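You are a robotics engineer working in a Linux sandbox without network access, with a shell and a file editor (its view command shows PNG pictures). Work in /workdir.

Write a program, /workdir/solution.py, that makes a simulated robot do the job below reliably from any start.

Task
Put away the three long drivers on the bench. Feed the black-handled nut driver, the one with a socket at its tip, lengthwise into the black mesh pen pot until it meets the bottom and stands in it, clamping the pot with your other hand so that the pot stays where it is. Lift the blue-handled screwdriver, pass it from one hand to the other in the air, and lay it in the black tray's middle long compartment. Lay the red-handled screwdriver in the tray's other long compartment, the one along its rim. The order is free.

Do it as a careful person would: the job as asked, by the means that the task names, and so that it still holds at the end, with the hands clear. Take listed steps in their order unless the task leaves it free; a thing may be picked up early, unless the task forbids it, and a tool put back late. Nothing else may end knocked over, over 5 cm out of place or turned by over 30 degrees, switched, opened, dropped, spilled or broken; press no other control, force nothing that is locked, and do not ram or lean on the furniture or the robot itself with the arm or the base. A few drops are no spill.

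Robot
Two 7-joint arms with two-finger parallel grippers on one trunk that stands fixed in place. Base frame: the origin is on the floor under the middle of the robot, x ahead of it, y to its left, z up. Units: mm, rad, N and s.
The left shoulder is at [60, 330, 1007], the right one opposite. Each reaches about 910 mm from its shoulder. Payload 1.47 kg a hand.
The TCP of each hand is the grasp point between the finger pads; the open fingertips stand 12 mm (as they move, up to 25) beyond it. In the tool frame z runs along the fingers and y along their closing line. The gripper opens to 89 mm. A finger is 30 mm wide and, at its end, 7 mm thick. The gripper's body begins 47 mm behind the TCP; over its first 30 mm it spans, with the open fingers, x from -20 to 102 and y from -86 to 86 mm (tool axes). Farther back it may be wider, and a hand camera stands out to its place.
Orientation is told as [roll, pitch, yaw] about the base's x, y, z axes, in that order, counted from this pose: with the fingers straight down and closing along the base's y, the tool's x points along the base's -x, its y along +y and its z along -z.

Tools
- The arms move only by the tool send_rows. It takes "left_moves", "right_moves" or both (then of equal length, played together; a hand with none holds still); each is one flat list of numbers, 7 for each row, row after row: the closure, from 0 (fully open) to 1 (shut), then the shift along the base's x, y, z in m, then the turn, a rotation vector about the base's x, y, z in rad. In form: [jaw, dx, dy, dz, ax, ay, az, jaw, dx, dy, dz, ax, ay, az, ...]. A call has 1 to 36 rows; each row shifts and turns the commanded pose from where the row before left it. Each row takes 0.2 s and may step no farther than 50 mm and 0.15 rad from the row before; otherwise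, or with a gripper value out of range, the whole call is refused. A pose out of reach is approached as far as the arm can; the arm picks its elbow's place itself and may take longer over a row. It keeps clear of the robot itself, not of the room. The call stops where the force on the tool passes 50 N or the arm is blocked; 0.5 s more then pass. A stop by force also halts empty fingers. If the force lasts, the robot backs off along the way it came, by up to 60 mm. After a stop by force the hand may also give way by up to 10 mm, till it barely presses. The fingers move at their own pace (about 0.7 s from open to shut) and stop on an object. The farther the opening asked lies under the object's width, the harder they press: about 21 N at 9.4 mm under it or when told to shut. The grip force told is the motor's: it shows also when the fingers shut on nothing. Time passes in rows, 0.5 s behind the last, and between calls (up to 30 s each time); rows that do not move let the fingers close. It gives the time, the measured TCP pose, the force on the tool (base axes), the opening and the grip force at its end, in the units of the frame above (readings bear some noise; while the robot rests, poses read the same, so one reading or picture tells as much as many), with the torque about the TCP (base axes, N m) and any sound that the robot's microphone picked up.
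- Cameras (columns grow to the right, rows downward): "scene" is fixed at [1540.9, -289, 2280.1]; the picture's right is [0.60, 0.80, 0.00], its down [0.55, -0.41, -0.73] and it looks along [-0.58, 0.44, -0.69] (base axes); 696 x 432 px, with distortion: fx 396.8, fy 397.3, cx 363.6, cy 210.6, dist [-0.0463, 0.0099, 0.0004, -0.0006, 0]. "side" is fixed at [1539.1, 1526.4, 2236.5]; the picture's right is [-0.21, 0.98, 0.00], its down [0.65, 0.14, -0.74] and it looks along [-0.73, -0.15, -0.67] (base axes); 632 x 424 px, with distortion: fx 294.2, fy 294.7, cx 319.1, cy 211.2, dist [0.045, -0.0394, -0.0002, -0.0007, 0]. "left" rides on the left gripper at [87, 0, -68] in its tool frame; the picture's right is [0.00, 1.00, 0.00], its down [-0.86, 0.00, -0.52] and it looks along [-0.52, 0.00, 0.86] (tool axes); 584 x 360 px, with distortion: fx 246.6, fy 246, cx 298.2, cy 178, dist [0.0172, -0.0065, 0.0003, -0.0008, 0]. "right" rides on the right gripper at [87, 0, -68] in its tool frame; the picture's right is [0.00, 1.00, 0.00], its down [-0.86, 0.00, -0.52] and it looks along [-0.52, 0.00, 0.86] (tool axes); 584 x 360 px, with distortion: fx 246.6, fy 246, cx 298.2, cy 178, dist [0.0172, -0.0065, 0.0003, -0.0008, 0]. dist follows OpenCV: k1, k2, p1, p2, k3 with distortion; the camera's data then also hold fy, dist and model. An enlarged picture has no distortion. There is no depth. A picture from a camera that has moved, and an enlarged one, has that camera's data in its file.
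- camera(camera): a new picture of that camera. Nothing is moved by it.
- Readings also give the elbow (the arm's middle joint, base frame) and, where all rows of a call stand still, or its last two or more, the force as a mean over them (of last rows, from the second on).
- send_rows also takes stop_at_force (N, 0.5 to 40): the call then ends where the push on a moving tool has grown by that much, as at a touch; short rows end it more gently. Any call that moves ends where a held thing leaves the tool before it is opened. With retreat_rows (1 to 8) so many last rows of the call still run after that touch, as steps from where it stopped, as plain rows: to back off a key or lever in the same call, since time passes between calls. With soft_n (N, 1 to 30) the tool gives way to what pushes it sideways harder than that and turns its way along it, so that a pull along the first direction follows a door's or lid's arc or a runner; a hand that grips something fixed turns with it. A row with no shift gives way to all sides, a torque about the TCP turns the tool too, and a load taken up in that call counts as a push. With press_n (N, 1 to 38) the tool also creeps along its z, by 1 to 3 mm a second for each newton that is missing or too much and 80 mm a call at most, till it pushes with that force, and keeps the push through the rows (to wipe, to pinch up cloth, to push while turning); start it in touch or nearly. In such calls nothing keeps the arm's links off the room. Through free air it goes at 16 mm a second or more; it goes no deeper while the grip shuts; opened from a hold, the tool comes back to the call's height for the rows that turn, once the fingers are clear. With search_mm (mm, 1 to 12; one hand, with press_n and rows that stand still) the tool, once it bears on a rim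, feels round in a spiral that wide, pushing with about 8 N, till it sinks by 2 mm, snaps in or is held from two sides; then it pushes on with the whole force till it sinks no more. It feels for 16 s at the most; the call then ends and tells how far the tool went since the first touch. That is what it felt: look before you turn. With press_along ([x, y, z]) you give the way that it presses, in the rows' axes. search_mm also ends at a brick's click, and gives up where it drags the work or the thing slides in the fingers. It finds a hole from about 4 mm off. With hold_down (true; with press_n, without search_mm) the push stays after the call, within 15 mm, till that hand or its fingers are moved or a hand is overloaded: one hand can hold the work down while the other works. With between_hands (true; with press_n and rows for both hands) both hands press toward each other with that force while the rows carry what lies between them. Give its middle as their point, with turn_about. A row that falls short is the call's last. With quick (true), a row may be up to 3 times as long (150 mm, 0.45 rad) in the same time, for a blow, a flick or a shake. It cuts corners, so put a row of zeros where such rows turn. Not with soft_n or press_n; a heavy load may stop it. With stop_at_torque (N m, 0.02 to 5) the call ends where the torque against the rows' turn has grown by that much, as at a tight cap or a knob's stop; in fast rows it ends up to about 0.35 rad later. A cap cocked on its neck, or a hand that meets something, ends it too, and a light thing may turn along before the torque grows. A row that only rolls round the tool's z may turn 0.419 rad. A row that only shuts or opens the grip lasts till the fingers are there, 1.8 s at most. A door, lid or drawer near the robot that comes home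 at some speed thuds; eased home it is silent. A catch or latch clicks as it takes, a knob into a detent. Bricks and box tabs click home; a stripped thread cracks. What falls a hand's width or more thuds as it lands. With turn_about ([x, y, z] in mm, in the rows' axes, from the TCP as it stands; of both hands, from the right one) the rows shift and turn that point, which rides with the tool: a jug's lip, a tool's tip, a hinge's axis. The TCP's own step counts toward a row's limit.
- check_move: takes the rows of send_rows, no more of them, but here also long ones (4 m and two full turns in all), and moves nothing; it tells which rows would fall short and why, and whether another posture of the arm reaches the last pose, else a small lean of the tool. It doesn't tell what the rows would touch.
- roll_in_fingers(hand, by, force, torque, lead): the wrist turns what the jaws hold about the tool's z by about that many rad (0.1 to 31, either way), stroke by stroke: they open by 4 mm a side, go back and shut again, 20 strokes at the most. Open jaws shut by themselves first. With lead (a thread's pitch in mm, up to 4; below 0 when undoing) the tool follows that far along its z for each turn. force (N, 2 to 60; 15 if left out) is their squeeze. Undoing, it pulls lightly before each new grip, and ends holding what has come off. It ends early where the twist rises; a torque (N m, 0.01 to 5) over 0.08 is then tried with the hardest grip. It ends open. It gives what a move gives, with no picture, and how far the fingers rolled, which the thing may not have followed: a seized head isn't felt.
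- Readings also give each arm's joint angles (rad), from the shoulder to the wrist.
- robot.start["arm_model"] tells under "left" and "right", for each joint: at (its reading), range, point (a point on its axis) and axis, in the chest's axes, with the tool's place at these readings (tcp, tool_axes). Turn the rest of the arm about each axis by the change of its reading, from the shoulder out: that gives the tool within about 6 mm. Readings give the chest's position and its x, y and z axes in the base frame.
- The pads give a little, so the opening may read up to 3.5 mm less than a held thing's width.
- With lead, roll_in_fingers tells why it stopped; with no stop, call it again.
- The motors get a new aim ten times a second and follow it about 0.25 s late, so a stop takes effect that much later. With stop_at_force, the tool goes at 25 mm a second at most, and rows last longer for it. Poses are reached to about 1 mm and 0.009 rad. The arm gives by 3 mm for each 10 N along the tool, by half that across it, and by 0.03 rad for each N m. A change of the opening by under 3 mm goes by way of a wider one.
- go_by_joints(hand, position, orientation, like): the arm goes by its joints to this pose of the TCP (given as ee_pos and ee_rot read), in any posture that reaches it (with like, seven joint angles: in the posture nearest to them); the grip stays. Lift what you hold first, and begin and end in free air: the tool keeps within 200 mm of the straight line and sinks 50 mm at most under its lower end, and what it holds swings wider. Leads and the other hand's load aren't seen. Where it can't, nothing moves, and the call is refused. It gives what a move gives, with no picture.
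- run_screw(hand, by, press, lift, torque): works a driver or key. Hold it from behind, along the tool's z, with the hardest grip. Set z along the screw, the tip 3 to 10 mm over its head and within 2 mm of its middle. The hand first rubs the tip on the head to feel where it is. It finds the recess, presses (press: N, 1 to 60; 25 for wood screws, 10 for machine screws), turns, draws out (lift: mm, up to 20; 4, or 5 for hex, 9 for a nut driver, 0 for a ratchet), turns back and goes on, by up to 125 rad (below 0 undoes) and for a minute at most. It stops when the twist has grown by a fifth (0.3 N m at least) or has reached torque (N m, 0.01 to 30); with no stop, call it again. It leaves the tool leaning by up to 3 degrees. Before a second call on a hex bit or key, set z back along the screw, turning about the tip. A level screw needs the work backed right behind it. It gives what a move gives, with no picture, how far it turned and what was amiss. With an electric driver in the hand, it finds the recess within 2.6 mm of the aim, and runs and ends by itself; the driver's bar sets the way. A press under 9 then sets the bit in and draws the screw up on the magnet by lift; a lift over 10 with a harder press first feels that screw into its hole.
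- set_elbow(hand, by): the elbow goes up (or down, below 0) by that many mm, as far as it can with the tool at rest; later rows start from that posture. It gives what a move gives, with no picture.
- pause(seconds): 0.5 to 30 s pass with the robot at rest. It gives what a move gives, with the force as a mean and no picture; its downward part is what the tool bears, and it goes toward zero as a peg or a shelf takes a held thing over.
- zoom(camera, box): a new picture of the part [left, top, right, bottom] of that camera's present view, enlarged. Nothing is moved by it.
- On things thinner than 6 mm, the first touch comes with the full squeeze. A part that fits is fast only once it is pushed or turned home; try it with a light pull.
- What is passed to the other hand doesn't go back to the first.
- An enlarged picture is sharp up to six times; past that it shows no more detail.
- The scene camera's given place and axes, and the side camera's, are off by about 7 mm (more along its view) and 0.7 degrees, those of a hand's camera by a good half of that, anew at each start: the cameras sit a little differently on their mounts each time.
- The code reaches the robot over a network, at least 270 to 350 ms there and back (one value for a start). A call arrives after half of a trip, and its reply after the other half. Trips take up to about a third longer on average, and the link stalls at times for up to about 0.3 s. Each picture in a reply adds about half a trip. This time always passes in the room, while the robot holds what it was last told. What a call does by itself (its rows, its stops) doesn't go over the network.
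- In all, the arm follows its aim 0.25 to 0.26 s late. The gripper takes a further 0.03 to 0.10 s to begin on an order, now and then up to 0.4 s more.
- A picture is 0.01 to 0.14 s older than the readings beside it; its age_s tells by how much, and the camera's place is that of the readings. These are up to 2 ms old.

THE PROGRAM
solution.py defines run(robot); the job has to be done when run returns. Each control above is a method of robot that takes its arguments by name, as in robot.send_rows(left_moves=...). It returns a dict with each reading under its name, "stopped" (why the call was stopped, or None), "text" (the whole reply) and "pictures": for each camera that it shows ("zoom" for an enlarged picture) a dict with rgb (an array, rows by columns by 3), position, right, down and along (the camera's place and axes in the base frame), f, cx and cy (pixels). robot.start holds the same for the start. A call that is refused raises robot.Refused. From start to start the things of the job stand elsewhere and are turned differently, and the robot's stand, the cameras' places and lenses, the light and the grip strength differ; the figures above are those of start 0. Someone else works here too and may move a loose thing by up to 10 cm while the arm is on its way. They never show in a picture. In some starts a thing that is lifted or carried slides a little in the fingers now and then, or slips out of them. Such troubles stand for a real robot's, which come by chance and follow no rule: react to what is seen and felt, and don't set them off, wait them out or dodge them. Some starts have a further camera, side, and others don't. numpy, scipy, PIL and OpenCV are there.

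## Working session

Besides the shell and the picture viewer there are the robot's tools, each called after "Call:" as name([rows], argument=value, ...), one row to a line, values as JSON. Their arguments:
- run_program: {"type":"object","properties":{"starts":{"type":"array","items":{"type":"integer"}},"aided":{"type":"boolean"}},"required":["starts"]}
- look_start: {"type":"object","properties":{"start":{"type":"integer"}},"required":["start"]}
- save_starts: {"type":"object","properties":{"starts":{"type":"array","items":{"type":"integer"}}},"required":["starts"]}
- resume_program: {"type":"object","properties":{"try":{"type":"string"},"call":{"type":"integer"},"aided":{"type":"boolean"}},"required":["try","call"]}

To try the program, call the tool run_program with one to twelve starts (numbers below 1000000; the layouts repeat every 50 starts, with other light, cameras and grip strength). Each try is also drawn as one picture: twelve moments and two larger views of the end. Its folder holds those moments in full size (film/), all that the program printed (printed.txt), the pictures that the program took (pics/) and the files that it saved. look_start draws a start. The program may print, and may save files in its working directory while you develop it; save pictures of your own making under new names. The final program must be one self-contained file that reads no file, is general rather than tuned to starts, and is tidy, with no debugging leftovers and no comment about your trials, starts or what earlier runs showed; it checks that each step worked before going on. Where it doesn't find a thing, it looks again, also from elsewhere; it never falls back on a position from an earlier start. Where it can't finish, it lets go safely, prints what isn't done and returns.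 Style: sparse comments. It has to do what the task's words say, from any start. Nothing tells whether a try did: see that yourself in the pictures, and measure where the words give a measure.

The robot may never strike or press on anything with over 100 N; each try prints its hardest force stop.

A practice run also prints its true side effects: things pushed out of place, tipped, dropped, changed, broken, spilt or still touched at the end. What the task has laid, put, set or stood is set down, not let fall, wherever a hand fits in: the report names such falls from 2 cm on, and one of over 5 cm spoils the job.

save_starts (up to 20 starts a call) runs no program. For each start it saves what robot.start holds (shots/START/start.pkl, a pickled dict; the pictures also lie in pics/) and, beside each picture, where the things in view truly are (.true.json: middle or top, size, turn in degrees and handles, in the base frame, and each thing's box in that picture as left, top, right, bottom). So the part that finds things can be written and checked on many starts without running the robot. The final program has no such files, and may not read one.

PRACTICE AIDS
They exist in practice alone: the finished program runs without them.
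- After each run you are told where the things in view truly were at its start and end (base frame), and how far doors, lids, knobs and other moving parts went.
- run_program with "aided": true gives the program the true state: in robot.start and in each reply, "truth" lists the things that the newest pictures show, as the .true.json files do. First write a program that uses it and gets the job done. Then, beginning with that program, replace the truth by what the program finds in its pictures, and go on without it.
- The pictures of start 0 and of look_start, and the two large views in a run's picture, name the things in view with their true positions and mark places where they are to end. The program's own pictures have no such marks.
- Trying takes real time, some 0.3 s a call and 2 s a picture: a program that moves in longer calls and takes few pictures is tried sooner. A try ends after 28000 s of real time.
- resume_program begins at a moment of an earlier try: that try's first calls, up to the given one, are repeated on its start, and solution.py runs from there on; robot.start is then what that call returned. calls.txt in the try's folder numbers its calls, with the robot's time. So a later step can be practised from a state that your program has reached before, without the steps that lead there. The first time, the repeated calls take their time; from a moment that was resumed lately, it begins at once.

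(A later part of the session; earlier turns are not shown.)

```bash
cd /workdir && cat src/d_space.py
```

```text
# ---------------------------------------------------------------- the workplace

class Workplace:
    """Knows where things are, finds them again and brings the hands past them."""
    SURE, LIKELY = 0.66, 0.42
    OVER_BENCH, PAST_THINGS = 75.0, 35.0
    LOOKOUTS = ((490, 230), (490, -230), (450, 0), (420, 500), (680, 250), (680, -150), (400, -480), (300, 150))

    def __init__(self, robot):
        self.rig = Rig(robot)
        self.bench = BENCH_GUESS
        self.places, self.hints, self.loads = {}, {}, {}

    def holder(self, thing):
        return next((hand for hand, load in self.loads.items() if load[0] is thing), None)

    # ---- distances

    def outfit(self, hand, width=None):
        """The spheres that ride on a tool."""
        spheres = hand_spheres(self.rig.width(hand) if width is None else width)
        if hand in self.loads:
            driver, state = self.loads[hand]
            spheres = np.r_[spheres, driver.spheres(state)]
        return spheres

    def gaps(self, spheres, hand=None, without=()):
        """For each set of spheres, its distance from the things and, for a hand, from the other arm."""
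        points, radius = spheres[..., :3].reshape(-1, 3), spheres[..., 3]
        nearest, balls = np.full(len(points), 1e3), []
        for thing, state in self.places.items():
            if thing in without:
                continue
            if thing in DRIVERS:
                balls.append(thing.spheres(state))
            else:
                nearest = np.minimum(nearest, thing.distance(state, points))
        if hand:
            other = OTHER[hand]
            balls.append(self.rig.arms[other].spheres(self.rig.joints(other)[None], self.outfit(other))[0])
        for group in balls:
            nearest = np.minimum(nearest, (cdist(points, group[:, :3]) - group[:, 3]).min(1))
        return (nearest.reshape(radius.shape) - radius).min(-1)

    def headroom(self, hand, q):
        """By how much postures keep the distances that are wanted on the way."""
        spheres = self.rig.arms[hand].spheres(q, self.outfit(hand))
        return np.minimum(self.gaps(spheres, hand) - self.PAST_THINGS,
                          (spheres[..., 2] - spheres[..., 3]).min(1) - self.bench - self.OVER_BENCH)

    # ---- postures and ways

    def postures(self, hand, poses, *further):
        """The best posture for each pose and its cost, if the arm can go on from it through the further poses."""
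        arm, here = self.rig.arms[hand], self.rig.joints(hand)
        count, seeds = len(poses), len(arm.SEEDS)
        p, R = (np.repeat(a, seeds, 0) for a in stacked(poses))
        q, cost = arm.solve(p, R, np.tile(arm.SEEDS, (count, 1)))
        cost += 0.08 * np.abs(q - here).sum(1)
        best = cost.reshape(count, seeds).argmin(1) + seeds * np.arange(count)
        first, cost = q[best], cost[best]
        q = first
        for poses in further:
            q, more = arm.solve(*stacked(poses), q, rounds=14)
            links = arm.spheres(q, np.zeros((0, 4)))
            low = (links[..., 2] - links[..., 3]).min(1) - self.bench
            cost = cost + more + np.where(np.minimum(self.gaps(links), low - 25) > 10, 0, np.inf)
        return first, cost

    def travel(self, hand, goal):
        """Takes the arm to a posture, over things if the direct way is not clear."""
        arm, start = self.rig.arms[hand], self.rig.joints(hand)
        if np.abs(goal - start).max() < 0.02:
            return
        wanted = min(0.0, self.headroom(hand, np.array([start, goal])).min()) - 6
        shares = np.linspace(0, 1, 24)[:, None]
        marks = np.array([start, (start + goal) / 2, goal])
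        tcp, tool = arm.forward(marks)[:2]
        routes = [[goal]]
        for rise, side in product((70, 140, 220, 300), (0, 120)):
            raised, cost = arm.solve(tcp + [0, side * SIDE[hand], rise], tool, marks, rounds=20)
            routes += [[*raised[use], goal] for use in ([1], [0], [2], [0, 2], [0, 1, 2])
                       if np.isfinite(cost[use]).all()]
        for route in routes:
            path = np.concatenate([a + shares * (b - a) for a, b in zip([start] + route, route)])
            if self.headroom(hand, path).min() > wanted:
                for q in route:
                    self.rig.swing(hand, q)
                return
        raise Failed(f"there is no clear way for the {hand} arm")

    def go_to_one(self, hand, poses, costs=0.0):
        q, cost = self.postures(hand, poses)
        cost = cost + costs + np.where(self.headroom(hand, q) > -10, 0, np.inf)
        if not np.isfinite(cost.min()):
            raise Failed(f"the {hand} hand can't get there")
        self.travel(hand, q[cost.argmin()])

    def park(self, hand):
        """Takes a hand out of the other's way; one with a load stays low over the bench."""
        spot = [560, 400, 170] if hand in self.loads else [380, 520, 300]
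        spot = np.multiply(spot, [1, SIDE[hand], 1]) + self.bench * Z
        if np.linalg.norm(self.rig.tool(hand).p - spot) > 20:
            sides = (X, Y, -X, -Y) if hand in self.loads else (X,)
            self.go_to_one(hand, [Pose(spot, pointing(-Z, side)) for side in sides])

    def look_at(self, hand, point, distance=430.0, sights=(-Z,)):
        """Takes a picture of a point, with the camera looking along one of the sights."""
        mount, poses, costs = HandCamera.MOUNT, [], []
        for (rank, sight), side, farther in product(enumerate(sights), range(0, 360, 45), (1.0, 1.2)):
            R = pointing(sight, turn(Z, side) @ X) @ turn(Y, 17)
            poses.append(Pose(point - distance * farther * unit(sight) - R @ mount.p, R))
            costs.append(rank + farther + abs(np.sin(np.radians(side))))
        self.go_to_one(hand, poses, np.array(costs))
        return self.rig.view(hand, calibrate=True)

    # ---- finding things

    def floor_at(self, point):
        in_tray = TRAY in self.places and (np.abs(TRAY.pose(self.places[TRAY]).local(point)[:2]) < TRAY.HALF).all()
        return self.bench + TRAY.FLOOR * in_tray

    def fit(self, thing, state, views):
        """Refines a state and tells how well each view agrees. A driver lies flat unless it plainly does not."""
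        if thing in DRIVERS:
            free = thing.refine(state, views, thing.LOOSE, start=7.0)
            middle, eye, floor = free[:3], views[-1].eye, self.floor_at(free[:3])
            middle = eye + (middle - eye) * (floor + thing.height - eye[2]) / min(middle[2] - eye[2], -1)
            flat = thing.lying(np.r_[middle[:2], floor], across(free[3:], Z))
            sunk = (thing.spheres(free) @ [0, 0, 1, -1]).min() < floor - 6
            fits = [free] * (not sunk) + [thing.refine(flat, views, thing.PRIOR)]
        else:
            fits = [thing.refine(np.r_[state[:2], self.bench, state[3:]], views, thing.PRIOR, start=7.0)]
        beliefs = np.array([[thing.belief(fit, view) for view in views] for fit in fits])
        best = -1 if beliefs[-1].mean() > beliefs[0].mean() - 0.08 else 0
        return fits[best], beliefs[best]

    def showing(self, thing, state, views):
        """The views that show a thing near this state."""
        return [view for view in views
                if thing.belief(thing.refine(state, [view], thing.PRIOR, start=9.0), view) > self.LIKELY]

    def candidates(self, thing, view, near=None):
        """Where a view may show a thing, the likelier ways of resting first."""
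        if thing not in DRIVERS:
            yield thing.find(view, self.bench, near)
            return
        yield thing.find(view, self.bench if near is None else self.floor_at(near[:3]), near)
        if POT in self.places and (near is None or near[2] > self.bench + 60):
            yield thing.find_standing(view, self.places[POT])
        for rise, sag in ((30, 0), (14, 14), (14, -10)):
            yield thing.find(view, self.bench + rise, near, sag)

    def identify(self, thing, views, ways=1):
        """Notes the place on which the views agree best, if they agree well enough."""
        best, score = None, 0.0
        for view in views[::-1]:
            for state, belief in islice(self.candidates(thing, view), ways):
                if belief < 0.3:
                    continue
                others = self.showing(thing, state, [v for v in views if v is not view])
                state, beliefs = self.fit(thing, state, others + [view])
                total = max(beliefs.max() * 1.4, beliefs[beliefs > self.LIKELY].sum())
                if total > score:
                    best, score = state, total
                if score > 1.5:
                    break
            if score > 1.5:
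                break
        if score > 1.0:
            self.places[thing] = best
        return score > 1.0

    def forget(self, thing):
        if thing in self.places:
            self.hints[thing] = self.places.pop(thing)[:2]

    def search(self, thing):
        """Looks round the bench, nearest to where it was last, until the thing is found."""
        spots, views = np.array(self.LOOKOUTS, float), []
        if thing in self.hints:
            spots = np.r_[spots, [np.clip(self.hints[thing], [350, -550], [700, 600])]]
            spots = spots[np.argsort(np.linalg.norm(spots - self.hints[thing], axis=1))]
        for spot in spots:
            hand = min(HANDS, key=lambda h: 1000 * (h in self.loads) - SIDE[h] * np.clip(spot[1], -400, 400))
            try:
                self.park(OTHER[hand])
                self.rig.grip(hand, 0 if hand in self.loads else FULL_OPEN)
                views.append(self.look_at(hand, np.r_[spot, self.bench]))
            except Failed:
                continue
            self.refresh(views[-1])
            if self.identify(thing, views[-2:], ways=1 if len(views) < 2 else 5):
                return
        raise Failed(f"the {thing.name} was not found")

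    def locate(self, *things):
        for thing in things:
            if thing not in self.places and not self.holder(thing):
                self.search(thing)

    def follow(self, thing, views, least=LIKELY):
        """Brings a thing's place up to date from the last view; tells how far off it was."""
        old = self.places[thing]
        state, (belief,) = self.fit(thing, old, views[-1:])
        for other, other_belief in self.candidates(thing, views[-1], old) if belief < self.SURE else ():
            if other_belief > belief + 0.1:
                state, (belief,) = self.fit(thing, other, views[-1:])
            if belief >= self.SURE:
                break
        if belief < least:
            raise Lost(thing)
        if len(views) > 1 and thing.apart(state, old) < 8:
            state = self.fit(thing, state, views)[0]
        self.places[thing] = state
        return thing.apart(state, old)

    def refresh(self, view, without=()):
        """Looks after the things that this view should show; tells whether one has moved."""
        moved = False
        for thing, state in list(self.places.items()):
            if thing not in without and thing.in_view(state, view) and thing.belief(state, view) < 0.3:
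                with suppress(Lost):
                    moved |= self.follow(thing, [view], self.SURE) > 8
        return moved

    def survey(self):
        start = self.rig.robot.start["pictures"]
        views = [self.rig.view(hand, start.get(hand), calibrate=True) for hand in HANDS]
        for hand, (x, y) in zip(HANDS, self.LOOKOUTS):
            with suppress(Failed):
                views.append(self.look_at(hand, np.array([x, y, self.bench])))
        for thing in (TRAY, POT, *DRIVERS):
            self.identify(thing, views)
        heights = [thing.refine(state, showing, thing.LOOSE)[2] - thing.height for thing, state in self.places.items()
                   if len(showing := self.showing(thing, state, views)) > 1]
        if len(heights) > 2:
            self.bench = float(np.median(heights))
```

```bash
cd /workdir && cat src/e_job.py
```

```text
# ---------------------------------------------------------------- the job

def seen_from(pose, state):
    return np.r_[pose.local(state[:3]), state[3:] @ pose.R]


def carried(pose, state):
    return np.r_[pose.apply(state[:3]), pose.R @ state[3:]]


def in_fingers(station, depth, flip, lean=0.0):
    """A driver's state in the tool frame when it is gripped at this station."""
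    axis = turn(Y, lean) @ X * flip
    return np.r_[depth * Z + (Driver.MIDDLE - station) * axis, axis]


def bringing(held, state, fingers):
    """The tool pose at which a held driver has this state, with the fingers pointing roughly that way."""
    R = pointing(state[3:], fingers) @ pointing(held[3:], Z).T
    return Pose(state[:3] - R @ held[:3], R)


class Job(Workplace):
    BARREL, MIDWAY, NECK = 33.0, 55.0, 89.0
    TIPS, TIP_GAP, DEPTH, SPARE = fingertip(30.0), 2.5, 13.5, 6.0
    LANES = {CROSS: Tray.RIM_LANE, FLAT: Tray.MIDDLE_LANE}

    def __init__(self, robot):
        super().__init__(robot)
        self.passed, self.set_down, self.origins, self.clamper = set(), set(), {}, None

    def choose(self, hand, works, standoffs, costs, tries=40):
        """The cheapest work pose within reach, as its index, the posture at its standoff and its cost."""
        order = np.argsort(costs)
        order = order[np.isfinite(costs[order])]
        for first in range(0, min(len(order), 4 * tries), tries):
            some = order[first:first + tries]
            q, cost = self.postures(hand, [standoffs[i] for i in some], [works[i] for i in some])
            best = (cost + costs[some]).argmin()
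            if np.isfinite(cost[best]):
                return some[best], q[best], cost[best] + costs[some[best]]
        return None, None, np.inf

    def tightness(self, poses, spheres, without=(), hand=None, room=8.0, least=0.5):
        """A cost for coming close to things at these poses or just short of them."""
        p, R = stacked(poses)
        gap = np.min([self.gaps(placed(spheres, p - back * R[:, :, 2], R), hand, without) for back in (0, 15, 45)], 0)
        return np.where(gap > least, 6 * (np.maximum(room - gap, 0) / room) ** 2, np.inf)

    # ---- holding a driver

    def still_held(self, hand):
        if self.rig.width(hand) < 3:
            driver = self.loads.pop(hand)[0]
            self.hints[driver] = self.rig.tool(hand).p[:2]
            raise Failed(f"the {driver.name} has slipped out of the {hand} hand")

    def check_load(self, hand, views):
        """Measures how the driver sits in the fingers; tells by how much its tip or handle has shifted."""
        self.still_held(hand)
        (driver, held), tool = self.loads[hand], self.rig.tool(hand)
        pivot = 10 * Z
        guesses = np.array([carried(tool, np.r_[pivot + R @ (held[:3] - pivot) + [x, 0, z], R @ held[3:]])
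                            for R in (turn(Y, lean) for lean in range(-40, 41, 5))
                            for x in range(-32, 33, 4) for z in range(-8, 13, 4)])
        prior = np.diag([0.02, 8, 0.2, 1, 400, 15]) @ np.kron(np.eye(2), tool.R.T)
        around = carried(tool, held * [1, 0, 1, 1, 0, 1])
        state, belief = driver.best_fit(guesses, views[0], prior, 2.5, keep=3, around=around)
        if belief < 0.25:
            return 0.0
        if len(views) > 1:
            state = driver.refine(state, views, prior, around)
        self.loads[hand] = driver, driver.tidy(seen_from(tool, state) * [1, 0, 1, 1, 0, 1])
        ends = [0, driver.length]
        return np.linalg.norm(driver.point(self.loads[hand][1], ends) - driver.point(held, ends), axis=1).max()

    def let_go(self, hand, spare, away):
        driver, held = self.loads[hand]
        self.rig.grip(hand, self.rig.width(hand) + spare)
        self.places[driver] = carried(self.rig.tool(hand), held)
        del self.loads[hand]
        self.rig.line(hand, self.rig.tool(hand).shifted(away))

    # ---- picking

    def grasp(self, driver, way):
        """The tool pose for a way of gripping, and by how much the surface below keeps it from the full depth."""
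        (station, flip, lean, roll, opening), state = way, self.places[driver]
        pose = bringing(in_fingers(station, self.DEPTH, flip, lean), state, turn(state[3:], roll) @ -Z)
        lowest = pose.p[2] + self.TIPS * pose.R[2, 2] - np.abs(pose.R[2, :2]) @ [15, opening / 2 + 6.5]
        short = max(0.0, self.floor_at(pose.p) + self.TIP_GAP - lowest) / -pose.R[2, 2]
        return pose.back(short), short

    def plan_pick(self, driver, hands, stations):
        upright = abs(self.places[driver][5]) > 0.7
        angles = (list(product((0,), range(0, 360, 30))) if upright else
                  list(product((0, 12, -12, 24, -24), (0, 7, -7, 14, -14))))
        ways, poses, costs = [], [], []
        for (rank, station), spare in product(enumerate(stations), (30,) if upright else (16, 8)):
            opening, group = 2 * driver.radius(station) + spare, []
            for flip, (lean, roll) in product((1, -1), angles):
                pose, short = self.grasp(driver, (station, flip, lean, roll, opening))
                if short < 6.5:
                    ways.append((station, flip, lean, roll, opening))
                    blind = (flip > 0) == (station > driver.MIDDLE)
                    askew = 3 * pose.R[2, 2] if upright else abs(lean) / 20 + abs(roll) / 12
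                    group.append((pose, rank + askew + 0.8 * blind + 0.7 * (spare < 10)))
            poses += [pose for pose, _ in group]
            costs += list([cost for _, cost in group]
                          + self.tightness([pose for pose, _ in group], hand_spheres(opening), [driver], least=-1))
        plans = [(hand, *self.choose(hand, poses, [pose.back(130) for pose in poses], np.array(costs) + extra))
                 for hand, extra in hands.items()]
        hand, index, q, _ = min(plans, key=lambda plan: plan[3])
        if index is None:
            raise OutOfReach(f"the {driver.name} can't be gripped where it lies")
        return hand, ways[index], q

    def pick(self, driver, hands, stations):
        """Lifts a driver with one of the hands, each given with a cost."""
        for _ in range(4):
            hand, way, q = self.plan_pick(driver, hands, stations)
            self.park(OTHER[hand])
            self.travel(hand, q)
            self.rig.grip(hand, way[-1])
            views = [self.rig.view(hand)]
            if max(self.follow(driver, views), 99 * self.refresh(views[-1], [driver])) > 10:
                continue
            self.rig.line(hand, self.grasp(driver, way)[0].back(50))
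            views.append(self.rig.view(hand))
            if self.follow(driver, views) < 8 and not self.refresh(views[-1], [driver]):
                break
            self.rig.line(hand, self.rig.tool(hand).back(80))
        else:
            raise Failed(f"the {driver.name} does not lie still")
        pose = self.grasp(driver, way)[0]
        if self.rig.feel(hand, pose, 4, slow=6):
            if np.linalg.norm(self.rig.tool(hand).p - pose.p) > 6:
                raise Failed(f"the fingers met something over the {driver.name}")
            self.rig.line(hand, self.rig.tool(hand).back(self.TIP_GAP))
        if abs(self.rig.grip(hand, 0) - 2 * driver.radius(way[0])) > 7:
            self.rig.grip(hand, way[-1])
            raise Lost(driver)
        self.set_down.discard(driver)
        self.origins.setdefault(driver, self.places[driver])
        self.loads[hand] = driver, seen_from(self.rig.tool(hand), self.places.pop(driver))
        self.rig.line(hand, self.rig.tool(hand).shifted(130 * Z))
        self.check_load(hand, [self.rig.view(hand)])

    # ---- passing

    def taking(self, giver, flip=None):
        """How the other hand can grip the free part of the handle: its pose in the giver's tool frame."""
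        driver, held = self.loads[giver]
        mine, options = self.outfit(giver)[:-len(driver.spheres(held))], []
        for station in np.arange(19.0, 96.0, 2.0):
            way = flip or (1 if station < driver.MIDDLE else -1)
            pose = bringing(in_fingers(station, self.DEPTH + 1, way), held, -Z)
            theirs = placed(hand_spheres(34), pose.p, pose.R)
            gap = (cdist(mine[:, :3], theirs[:, :3]) - mine[:, 3:] - theirs[:, 3]).min()
            off = min(abs(station - self.BARREL), abs(station - self.NECK))
            options.append((off + 4 * max(0, 12 - gap), pose))
        return min(options, key=lambda option: option[0])[1]

    def plan_pass(self, giver):
        taker, held, take = OTHER[giver], self.loads[giver][1], self.taking(giver)
        gives, costs = [], []
        for x, y, z, swing, roll in product((-50, 10, 70), range(-100, 251, 70), (170, 220), (-25, 0, 25),
                                            range(0, 360, 90)):
            middle, fingers = np.array([self.places[TRAY][0] + x, y, self.bench + z]), turn(Z, swing) @ Y * -SIDE[giver]
            over_pot = ramp(np.linalg.norm((middle - self.places[POT])[:2]), 220, 100) if POT in self.places else 0
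            gives.append(bringing(held, np.r_[middle, turn(fingers, roll) @ Z], fingers))
            costs.append(z / 100 + abs(swing) / 80 + abs(x) / 150 + abs(y) / 400 + (roll % 180 == 0) + over_pot)
        takes = [Pose(give.apply(take.p), give.R @ take.R) for give in gives]
        for hand, poses in ((giver, gives), (taker, takes)):
            costs = costs + self.tightness(poses, self.outfit(hand, 60), room=50)
        some = np.argsort(costs)[:120]
        gives, takes = ([poses[i] for i in some] for poses in (gives, takes))
        q_give, cost_give = self.postures(giver, gives, [pose.back(110) for pose in gives])
        q_take, cost_take = self.postures(taker, [pose.back(120) for pose in takes], takes)
        total = costs[some] + cost_give + cost_take
        if not np.isfinite(total.min()):
            raise Failed("the hands can't meet")
        return q_give[total.argmin()], q_take[total.argmin()]

    def hand_over(self, giver):
        taker, driver = OTHER[giver], self.loads[giver][0]
        self.rig.grip(taker, 60)
        for hand, q in zip((giver, taker), self.plan_pass(giver)):
            self.travel(hand, q)
            self.still_held(giver)
        for _ in range(3):
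            self.check_load(giver, [self.rig.view(giver), self.rig.view(taker)])
            tool = self.rig.tool(giver)
            flip = np.sign(self.rig.tool(taker).R[:, 0] @ tool.R @ self.loads[giver][1][3:])
            take = self.taking(giver, flip)
            pose = Pose(tool.apply(take.p), tool.R @ take.R)
            if np.linalg.norm(self.rig.tool(taker).p - pose.back(50).p) < 6:
                break
            self.rig.line(taker, pose.back(50))
        touched = self.rig.feel(taker, pose, 4)
        if touched or not 18 < self.rig.grip(taker, 0) < 37:
            self.rig.grip(taker, 60)
            self.rig.line(taker, pose.back(120))
            raise Failed(f"the {taker} hand did not get hold of the {driver.name}")
        state = carried(self.rig.tool(giver), self.loads.pop(giver)[1])
        self.loads[taker] = driver, seen_from(self.rig.tool(taker), state)
        self.rig.grip(giver, 60)
        self.still_held(taker)
        self.passed.add(driver)
        self.rig.line(giver, self.rig.tool(giver).back(110))
        self.still_held(taker)
        self.park(giver)
        self.check_load(taker, [self.rig.view(taker)])

    # ---- laying in the tray

    def laying(self, hand, way):
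        (driver, held), (flip, along, aside, roll) = self.loads[hand], way
        foot = np.array([along + flip * (driver.MIDDLE - driver.length / 2), self.LANES[driver] + aside, TRAY.FLOOR])
        state = carried(TRAY.pose(self.places[TRAY]), driver.lying(foot, flip * X))
        return bringing(held, state, turn(state[3:], roll) @ -Z)

    def plan_lay(self, hand, flips=(1, -1)):
        ways = list(product(flips, (0, 9, -9, 18, -18), (0, 2, -2), (0, 4, -4, 8, -8)))
        poses = [self.laying(hand, way) for way in ways]
        opened = self.outfit(hand, self.rig.width(hand) + self.SPARE)
        costs = np.abs(ways) @ [0, 0.03, 0.1, 0.1] + self.tightness(poses, opened, least=-2.5)
        index, q, _ = self.choose(hand, poses, [pose.shifted(130 * Z) for pose in poses], costs)
        if index is None:
            raise Failed("there is no room for the hand in the tray")
        return ways[index], q

    def lay(self, hand):
        driver = self.loads[hand][0]
        self.park(OTHER[hand])
        for _ in range(4):
            way, q = self.plan_lay(hand)
            self.travel(hand, q)
            view = self.rig.view(hand)
            if max(self.check_load(hand, [view]), self.follow(TRAY, [view])) > 25:
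                continue
            way = self.plan_lay(hand, way[:1])[0]
            self.rig.line(hand, self.laying(hand, way).shifted(50 * Z))
            view = self.rig.view(hand)
            if max(self.check_load(hand, [view]), self.follow(TRAY, [view])) < 12:
                break
            self.rig.line(hand, self.rig.tool(hand).shifted(80 * Z))
        pose = self.laying(hand, way)
        self.rig.line(hand, pose.shifted(45 * Z))
        touched = self.rig.feel(hand, pose.shifted(-14 * Z), 3, slow=22)
        self.still_held(hand)
        if not touched or self.rig.tool(hand).p[2] - pose.p[2] > 11:
            raise Failed(f"the {driver.name} did not come to rest on the tray's floor")
        self.set_down.add(driver)
        self.let_go(hand, self.SPARE, -130 * self.rig.tool(hand).R[:, 2])
        self.rig.grip(hand, FULL_OPEN)

    def in_lane(self, driver):
        if driver not in self.places or TRAY not in self.places:
            return False
        ends = TRAY.pose(self.places[TRAY]).local(driver.point(self.places[driver], [0, driver.MIDDLE, driver.length]))
        return bool((np.abs(ends - [0, self.LANES[driver], 18]) < [146, 34, 17]).all())

    def stow(self, driver):
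        near = "left" if self.places[TRAY][1] > 0 else "right"
        far = OTHER[near]
        if driver is FLAT and driver not in self.passed and not self.holder(driver):
            self.pick(driver, {far: 0}, (self.NECK, self.BARREL))
        elif not self.holder(driver):
            try:
                self.pick(driver, {near: 0}, (self.NECK, self.BARREL, self.MIDWAY))
            except OutOfReach:
                self.pick(driver, {far: 0}, (self.BARREL, self.NECK))
        if self.holder(driver) == far:
            self.hand_over(far)
        self.lay(near)

    # ---- the pen pot

    def clamping(self, way):
        swing, pitch = way
        fingers = heading(np.radians(swing)) * np.cos(np.radians(pitch)) - Z * np.sin(np.radians(pitch))
        return Pose(self.places[POT] + 82 * Z - 5 * fingers, pointing(fingers, Z))

    def clamp(self, hand):
        self.rig.grip(hand, FULL_OPEN)
        for _ in range(4):
            ways = [(-SIDE[hand] * swing, pitch) for swing in range(15, 136, 15) for pitch in (15, 20, 25)]
            poses = [self.clamping(way) for way in ways]
            costs = (np.abs(np.abs(ways) - [75, 15]) @ [0.015, 0.06]
                     + self.tightness(poses, self.outfit(hand), [POT], hand, room=20))
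            index, q, _ = self.choose(hand, poses, [pose.back(120).shifted(50 * Z) for pose in poses], costs)
            if index is None:
                raise Failed("the pen pot can't be clamped where it stands")
            self.travel(hand, q)
            views = [self.rig.view(hand)]
            if self.follow(POT, views) > 12:
                continue
            self.rig.line(hand, self.clamping(ways[index]).back(65))
            views.append(self.rig.view(hand))
            if self.follow(POT, views) < 8:
                break
            self.rig.line(hand, self.rig.tool(hand).back(55).shifted(50 * Z))
        else:
            raise Failed("the pen pot does not stand still")
        self.clamper = hand
        touched = self.rig.feel(hand, self.clamping(ways[index]), 4)
        if touched or abs(self.rig.grip(hand, 60) - 2 * POT.RADIUS) > 6:
            raise Failed("the fingers did not close on the pen pot")

    def feeding(self, hand, swing, lean=0.0):
        """The tool pose at which the nut driver stands in the pot: upright, or leaning on the rim by the hand."""
        fingers = heading(np.radians(swing))
        up = turn(np.cross(fingers, Z), lean) @ Z
        offset = POT.INNER - 1.5 - POT.HEIGHT * np.tan(np.radians(lean)) if lean else 10.0
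        middle = self.places[POT] - offset * fingers + POT.FLOOR * Z + (NUT.length - NUT.MIDDLE) * up
        return bringing(self.loads[hand][1], np.r_[middle, -up], fingers)

    def feed(self, hand):
        swings = np.arange(0, 181, 10) * -SIDE[hand]
        poses = [self.feeding(hand, swing) for swing in swings]
        costs = np.abs(np.abs(swings) - 80) / 60 + self.tightness(poses, self.outfit(hand), [POT], hand, room=25)
        index, q, _ = self.choose(hand, poses, [pose.shifted((POT.HEIGHT + 30) * Z).back(140) for pose in poses], costs)
        if index is None:
            raise Failed("the nut driver can't be brought over the pen pot")
        swing = swings[index]
        self.travel(hand, q)
        for height in (30, 15):
            self.check_load(hand, [self.rig.view(hand)])
            self.rig.line(hand, self.feeding(hand, swing).shifted((POT.HEIGHT + height) * Z))
        pose = self.feeding(hand, swing)
        touched = self.rig.feel(hand, pose.shifted(-10 * Z), 3, slow=17)
        self.still_held(hand)
        high = self.rig.tool(hand).p[2] - pose.p[2]
        if not touched or high > 30:
            raise Failed("the nut driver did not meet the bottom of the pen pot")
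        self.rig.feel(hand, self.feeding(hand, swing, 6.0).shifted((high + 0.7) * Z), 4, slow=15)
        self.still_held(hand)
        self.set_down.add(NUT)
        self.let_go(hand, 36, 30 * Z - 140 * heading(np.radians(swing)))

    def unclamp(self):
        hand, self.clamper = self.clamper, None
        self.rig.grip(hand, FULL_OPEN)
        self.rig.line(hand, self.rig.tool(hand).back(100))

    def in_pot(self):
        if NUT not in self.places or POT not in self.places:
            return False
        tip = NUT.point(self.places[NUT], NUT.length) - self.places[POT]
        return bool(np.hypot(*tip[:2]) < POT.INNER + 15 and tip[2] < 22 and self.places[NUT][5] < -0.7)

    def stand(self):
        if not self.holder(NUT):
            self.pick(NUT, {"left": 0, "right": 0}, (self.BARREL, self.MIDWAY))
        hand = self.holder(NUT)
        if SIDE[hand] * (self.rig.tool(hand).p[1] - self.places[POT][1]) < 140:
            self.park(hand)
        self.clamp(OTHER[hand])
        self.feed(hand)
        self.unclamp()
        self.park(hand)

    # ---- checking

    def inspect(self, home, drivers):
        """Looks at the tray or the pot and at the drivers that should be in it."""
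        hand = "left" if self.places[home][1] > 150 else "right"
        self.park(OTHER[hand])
        self.rig.grip(hand, FULL_OPEN)
        if home is POT:
            sights = [turn(Z, swing) @ [0, -0.7 * SIDE[hand], -1] for swing in (-40, 40, 0)]
            view = self.look_at(hand, self.places[POT] + 130 * Z, 280, sights)
        else:
            view = self.look_at(hand, self.places[TRAY][:3], 300)
        for thing in (home, *drivers):
            self.follow(thing, [view], 0.3 if thing in DRIVERS else self.LIKELY)

    def in_place(self, driver):
        return driver in self.set_down and (self.in_pot() if driver is NUT else self.in_lane(driver))

    # ---- when something goes wrong

    def withdraw(self):
        """Brings both hands out from between the things."""
        for hand in list(self.loads):
            with suppress(Failed):
                self.still_held(hand)
        for hand in sorted(HANDS, key=lambda h: (h in self.loads) + 2 * (h == self.clamper)):
            short = -self.headroom(hand, self.rig.joints(hand)[None])[0]
            with suppress(Failed):
                if hand == self.clamper:
                    self.unclamp()
                elif hand in self.loads and short > 5:
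                    self.rig.line(hand, self.rig.tool(hand).shifted(140 * Z))
                elif short > 5:
                    self.rig.line(hand, self.rig.tool(hand).back(90).shifted(20 * Z))

    def put_back(self, hand):
        """Lays a held driver where it was first picked up."""
        driver, held = self.loads[hand]
        origin = self.origins[driver]
        pose = bringing(held, origin, -Z)
        if pose.R[2, 2] > -0.8:
            pose = Pose(origin[:3], pointing(-Z, origin[3:]))
        spheres = placed(self.outfit(hand), pose.p, pose.R)
        pose = pose.shifted((self.bench - (spheres[:, 2] - spheres[:, 3]).min()) * Z)
        self.park(OTHER[hand])
        self.go_to_one(hand, [pose.shifted(110 * Z)])
        self.rig.feel(hand, pose.shifted(-15 * Z), 3, slow=24)
        self.let_go(hand, 14, 130 * Z)

    def put_away(self, driver):
        """Brings a driver to its place and looks that it is there; tells whether it is."""
        home, stuck = POT if driver is NUT else TRAY, 0
        for _ in range(8):
            try:
                self.locate(home, driver)
                if stuck >= 2 and self.holder(driver):
                    self.put_back(self.holder(driver))
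                if not self.in_place(driver):
                    self.stand() if driver is NUT else self.stow(driver)
                self.inspect(home, [driver])
                if self.in_place(driver):
                    return True
                print(f"Trying again: the {driver.name} is not in its place.")
            except (Failed, ValueError) as failure:
                print(f"Trying again: {failure}.")
                self.withdraw()
                stuck = (stuck + 1) * bool(self.holder(driver))
                if isinstance(failure, Lost):
                    self.forget(failure.thing)
        if self.holder(driver):
            with suppress(Failed):
                self.put_back(self.holder(driver))
        return False

    def run(self):
        self.survey()
        left_out = [driver for driver in (CROSS, FLAT, NUT) if not self.put_away(driver)]
        left_out = [driver for driver in (*left_out, CROSS, FLAT) if not self.put_away(driver)]
        for hand in HANDS:
            with suppress(Failed):
                self.park(hand)
        for driver in set(left_out):
            print(f"Not done: the {driver.name} is not put away.")


def run(robot):
    Job(robot).run()
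```

```bash
cd /workdir && sed -n 228,250p src/b_vision.py; cat src/z_dev.py build.sh sub.py dev.py tr.sh resume.py t_show.py; ls runs | tail -12
```

```text
        return self.quality(state, view)

    def in_view(self, state, view):
        points, _, _, _, valid = self.outline(state[None], view.eye)
        return mean_where(view.sees(view.project(points)), valid)[0] > 0.7 and np.linalg.norm(state[:3] - view.eye) < 600

    def apart(self, state, other):
        """The difference between two states, as a length."""
        return np.linalg.norm((state - other) / self.NUDGE) * self.NUDGE[0]

    def freedoms(self, state):
        return np.eye(len(state))

    def tidy(self, state):
        return state


class Driver(Thing):
    """State: the middle of the handle and the direction to the tip. s runs from the handle's end."""
    MIDDLE = 52.0
    PROFILE = np.array([(0, 2.0), (1, 6.5), (3, 12.2), (6, 15.1), (10, 16.0), (15, 16.2), (30, 16.3), (50, 16.1),
                        (58, 15.7), (66, 14.8), (74, 13.2), (80, 11.7), (86, 11.7), (92, 12.3), (96, 12.8),
                        (99, 12.2), (101.5, 10.7), (104, 4.0)])


# ---- DEV ONLY
import pickle as _pk, time as _t, traceback as _tb, functools as _ft
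_LOG, _TXT = [], []
def _say(*a):
    _TXT.append(' '.join(str(x) for x in a))
np.set_printoptions(precision=2, suppress=True, linewidth=200)
class _Spy:
    def __init__(s, robot):
        s.robot, s.start, s.Refused, s.n = robot, robot.start, robot.Refused, 0
        _LOG.append(('start', {}, robot.start, None))
    def __getattr__(s, name):
        def call(**k):
            try: r = getattr(s.robot, name)(**k)
            except s.robot.Refused as e:
                s.n += 1; _LOG.append(('pad', {}, _JOB[0].rig.now, _LOG[-1][3])); _say(f'  {s.n} REFUSED', name, e); raise
            s.n += 1
            j = _JOB[0]
            _LOG.append((name, k, r, dict(loads={h: (d.name, x.copy()) for h, (d, x) in j.loads.items()}, places={t.name: x.copy() for t, x in j.places.items()}, where=list(_STACK), jaw=dict(j.rig.jaw), bench=j.bench, offs={h: c.offset.copy() for h, c in j.rig.cameras.items()})))
            if name in ('camera', 'zoom'): _say(f'  {s.n} camera', k['camera'])
            elif name == 'check_move': _say(f'  {s.n} check', r['text'][:300])
            else:
                h = k.get('hand') or ('left' if 'left_moves' in k else 'right')
                _say(f"  {s.n} {name[:4]} {h} t{r['time']:.0f}", np.round(r[h + '_ee_pos'], 1), 'w', r['left_width'], r['right_width'], 'F', r[h + '_contact_force'], 'g', r[h + '_grip_force'], 'q', np.round(r[h + '_joint angles'], 1), (r['stopped'] or '')[:90])
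            return r
        return call
_JOB, _STACK = [None], []
def _short(x):
    if isinstance(x, Thing): return x.name
    if isinstance(x, (list, tuple)): return '[' + ','.join(_short(y) for y in x[:6]) + ']'
    if isinstance(x, (View, Pose)): return type(x).__name__
    if isinstance(x, float): return f'{x:.2f}'
    return str(x)
def _trace(cls, name, enter=False):
    f = getattr(cls, name, None)
    if f is None: return
    @_ft.wraps(f)
    def g(self, *a, **k):
        tag = name + '(' + ','.join(_short(x) for x in a) + ')'
        if enter: _say('>', tag)
        _STACK.append(name); t0 = _t.process_time()
        try: r = f(self, *a, **k)
        except Failed as e:
            _say('!', tag, repr(e)); raise
        finally: _STACK.pop()
        extra = ''
        if name == 'check_load' and a[0] in self.loads: extra = self.loads[a[0]][1]
        if name in ('follow', 'identify'): extra = self.places.get(a[0])
        if not enter: _say('=', tag, '->', _short(r), extra, f'cpu{_t.process_time() - t0:.1f}')
        return r
    setattr(cls, name, g)
for _n in 'survey search stow pick hand_over lay stand clamp feed withdraw put_back inspect'.split(): _trace(Job, _n, True)
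for _n in 'identify refresh follow check_load plan_pick plan_lay in_place'.split(): _trace(Job, _n)
def run(robot):
    spy = _Spy(robot)
    job = _JOB[0] = Job(spy)
    try: job.run()
    except Exception as e:
        _say(_tb.format_exc()); print('EXC', repr(e)[:200])
    finally:
        open('trace.txt', 'w').write('\n'.join(_TXT) + '\n')
        _pk.dump(_LOG, open('log.pkl', 'wb'))
#!/bin/bash
cd /workdir
if [ "$1" = final ]; then cat src/[a-y]_*.py > solution.py; else cat src/*.py > solution.py; fi
python -m py_compile solution.py && wc -l solution.py
def sub(f,a,b,n=1):
    s=open(f).read(); assert s.count(a)>=1,(f,a); open(f,'w').write(s.replace(a,b) if n==0 else s.replace(a,b,n))
def between(f,a,b,new):
    s=open(f).read(); i=s.index(a); j=s.index(b,i+1); open(f,'w').write(s[:i]+new+s[j:])
H,V,A,S,J,D=['/workdir/src/'+x for x in('a_head.py','b_vision.py','c_arms.py','d_space.py','e_job.py','z_dev.py')]
import glob,json,pickle,time,sys
src=''.join(open(f).read() for f in sorted(glob.glob('/workdir/src/[a-y]_*.py')))
exec(compile(src,'sol','exec'),globals())
np.set_printoptions(precision=2,suppress=True,linewidth=170)
from mont import mont
def tool(st,h): return Pose(st[h+'_ee_pos'],Rotation.from_euler('xyz',st[h+'_ee_rot']).as_matrix()@FINGERS_DOWN)
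def grippers(st): return [(tool(st,h),st[h+'_width']) for h in HANDS]
NAMES={'nut driver':NUT,'flat screwdriver':FLAT,'cross screwdriver':CROSS,'pen pot':POT,'tool tray':TRAY}
def truth_of(lst):
    T={}
    for t in lst:
        th=NAMES.get(t['name'])
        if th is None: continue
        if 'top' in t:
            if t['size'][1]>60 and TRAY not in T: T[TRAY]=np.array([t['top'][0],t['top'][1]-4,750,np.radians(t['yaw'])])
            continue
        c=np.array(t['centre'],float); a=heading(np.radians(float(t['yaw'])))
        if th is POT: T[th]=c-49*Z
        elif th is TRAY: T[th]=np.r_[c[:2],750,np.radians(t['yaw'])]
        else: T[th]=np.r_[c+a*(52-t['size'][0]/2),a]
    return T
def truth(s):
    return truth_of([t for f in glob.glob(f'/workdir/shots/{s}/pics/*.true.json') for t in json.load(open(f))['things']])
def draw(view,fits,k=1):
    im=cv2.resize(np.clip(view.rgb,0,255).astype(np.uint8)[...,::-1],None,fx=k,fy=k,interpolation=cv2.INTER_CUBIC)
    cs,_=cv2.findContours((view.clear<.5).astype(np.uint8),cv2.RETR_LIST,cv2.CHAIN_APPROX_SIMPLE)
    cv2.drawContours(im,[(c*k).astype(np.int32) for c in cs],-1,(255,0,255),1)
    for th,st in fits:
        if st is None: continue
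        uv,n,f,w,seen=th.measure(st,view,3)
        for p,ff,ww,s in zip(uv,f,w,seen):
            if s: cv2.circle(im,tuple(((p+.5)*k).astype(int)),1,(0,255,0) if ww>.3 and abs(ff)<1.5 else (0,0,255),-1)
        if isinstance(th,Driver):
            p=view.project(th.point(st,np.linspace(104,th.length,12)))
            for q in p: cv2.circle(im,tuple(((np.clip(q,-99,2000)+.5)*k).astype(int)),1,(0,200,255),-1)
    return im
def load(run):
    """list of dict(n,hand,view,truth,info,st) for each picture"""
    L=pickle.load(open(glob.glob(f'/workdir/runs/{run}*/log.pkl')[0],'rb')); st=L[0][2]; out=[]
    cams={h:HandCamera(st['pictures'][h]) for h in HANDS}
    offs=[e[3]['offs'] for e in L if e[3]][-1]
    for h in HANDS: cams[h].offset=offs[h]
    for n,(name,k,r,info) in enumerate(L):
        if name in('camera','start'):
            for h in HANDS:
                if h in r['pictures']:
                    out.append(dict(n=n,hand=h,view=View(r['pictures'][h],cams[h],grippers(st)),raw=r.get('truth',[]),truth=truth_of(r.get('truth',[])),info=info or {},st=st,next=L[n+1][3] if n+1<len(L) else info))
        else: st=r
    return out
def rectify(view,state,span=(-15,240),half=30,k=4):
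    """picture resampled on the plane through the axis facing the camera"""
    s=np.arange(span[0],span[1],1/k); t=np.arange(-half,half,1/k)
    a=state[3:]; side=np.cross(a,across(view.eye-state[:3],a))
    P=state[:3]+(s[None,:,None]-52)*a+t[:,None,None]*side
    return np.clip(sample(view.rgb,view.project(P)),0,255).astype(np.uint8)[...,::-1].copy()
TH={t.name:t for t in (*DRIVERS,POT,TRAY)}
def job_at(run,n):
    L=pickle.load(open(glob.glob(f'/workdir/runs/{run}*/log.pkl')[0],'rb'))
    class R: start=L[0][2]; Refused=KeyError
    j=Job(R); j.rig.now=[e[2] for e in L[:n+1] if e[0]!='camera'][-1]; info=L[min(n+1,len(L)-1)][3]
    j.places={TH[k]:x for k,x in info['places'].items()}; j.loads={h:(TH[d],x) for h,(d,x) in info['loads'].items()}
    return j
#!/bin/bash
# tr.sh RUN from to : condensed trace between line numbers
f=$(ls -d runs/$1*|head -1)/trace.txt
sed -n "${2:-1},${3:-9999}p" $f | grep -v '^= refresh.*False' | sed -E 's/ q \[[^]]*\]//; s/ cpu0\.[0-4]//; s/ +/ /g; s/screwdriver/sd/g; s/the commanded pose.*//; s/the force on the tool changed.*/FORCE/; s/\[View(,View)*\]//' | cut -c1-${4:-150}
"""resume.py RUN N file_with_body : builds solution.py that resumes from call N of RUN and runs the body (job, robot)"""
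import sys,glob,pickle,base64,subprocess
run,n=sys.argv[1],int(sys.argv[2]); body=open(sys.argv[3]).read()
L=pickle.load(open(glob.glob(f'/workdir/runs/{run}*/log.pkl')[0],'rb'))
st=L[0][2]; info=L[min(n+1,len(L)-1)][3]
keep={k:v for k,v in st.items() if k not in('pictures','truth')}
import numpy as np
keep['pictures']={h:{k:(np.zeros((1,1,3),np.uint8) if k=='rgb' else v) for k,v in st['pictures'][h].items()} for h in('left','right')}
now={k:v for k,v in [e[2] for e in L[:n+1] if e[0]!='camera'][-1].items() if k not in('pictures','truth')}
blob=base64.b64encode(pickle.dumps((keep,now,info,st['pictures']['left']['rgb'].shape))).decode()
src=''.join(open(f).read() for f in sorted(glob.glob('/workdir/src/*.py')))
src+=f'''
import base64 as _b
def _body(job, robot):
'''+''.join('    '+l+'\n' for l in body.splitlines())+f'''
def run(robot):
    st, now, info, shape = _pk.loads(_b.b64decode("{blob}"))
    for p in st['pictures'].values(): p['rgb'] = np.zeros(shape, np.uint8)
    class R:
        start, Refused = st, robot.Refused
        def __getattr__(s, name): return getattr(robot, name)
    spy = _Spy(R()); spy.n = {n}
    job = _JOB[0] = Job(spy)
    TH = {{t.name: t for t in (*DRIVERS, POT, TRAY)}}
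    job.rig.now = now
    _LOG.extend([('pad', {{}}, now, info)] * {n})
    job.places = {{TH[k]: x for k, x in info['places'].items()}}
    job.loads = {{h: (TH[d], x) for h, (d, x) in info['loads'].items()}}
    job.rig.jaw = dict(info.get('jaw', {{h: 1.0 if now[h + '_grip_force'] > 5 else 1 - now[h + '_width'] / FULL_OPEN for h in HANDS}}))
    job.bench = info.get('bench', job.bench)
    for h in HANDS:
        job.rig.cameras[h] = HandCamera(st['pictures'][h]); job.rig.cameras[h].offset = info['offs'][h]
        job.rig.cameras[h].calibrate = lambda p: None
    try: _body(job, spy)
    except Exception as e:
        _say(_tb.format_exc()); print('EXC', repr(e)[:200])
    finally:
        open('trace.txt', 'w').write('\\n'.join(_TXT) + '\\n')
        _pk.dump(_LOG, open('log.pkl', 'wb'))
'''
open('/workdir/solution.py','w').write(src); compile(src,'s','exec'); print('ok')
from dev import *
ims=[];lab=[]
for arg in sys.argv[1:]:
    run,ns=arg.split(':'); P=load(run); want=[int(a) for a in ns.split(',')]
    for p in P:
        if p['n'] in want:
            nx=p['next']; pl=dict(p['info'].get('places',{})); pl.update(nx['places']); fits=[(TH[k],x) for k,x in pl.items() if k not in [d for d,_ in nx['loads'].values()]]
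            fits+=[(TH[d],carried(tool(p['st'],h),x)) for h,(d,x) in nx['loads'].items()]
            ims.append(draw(p['view'],fits)); lab.append(f"{run} {p['n']} {p['hand']} {'/'.join(p['info'].get('where',[])[-1:])}")
mont(ims,'v/a.png',min(len(ims),3 if len(ims)<=12 else 4),labels=lab,scale=.85 if len(ims)<=12 else .7)
008_start8
009_start0
010_start0
011_start0
012_start0
013_start0
014_start1
014_start2
014_start3
014_start4
014_start5
014_start6
```

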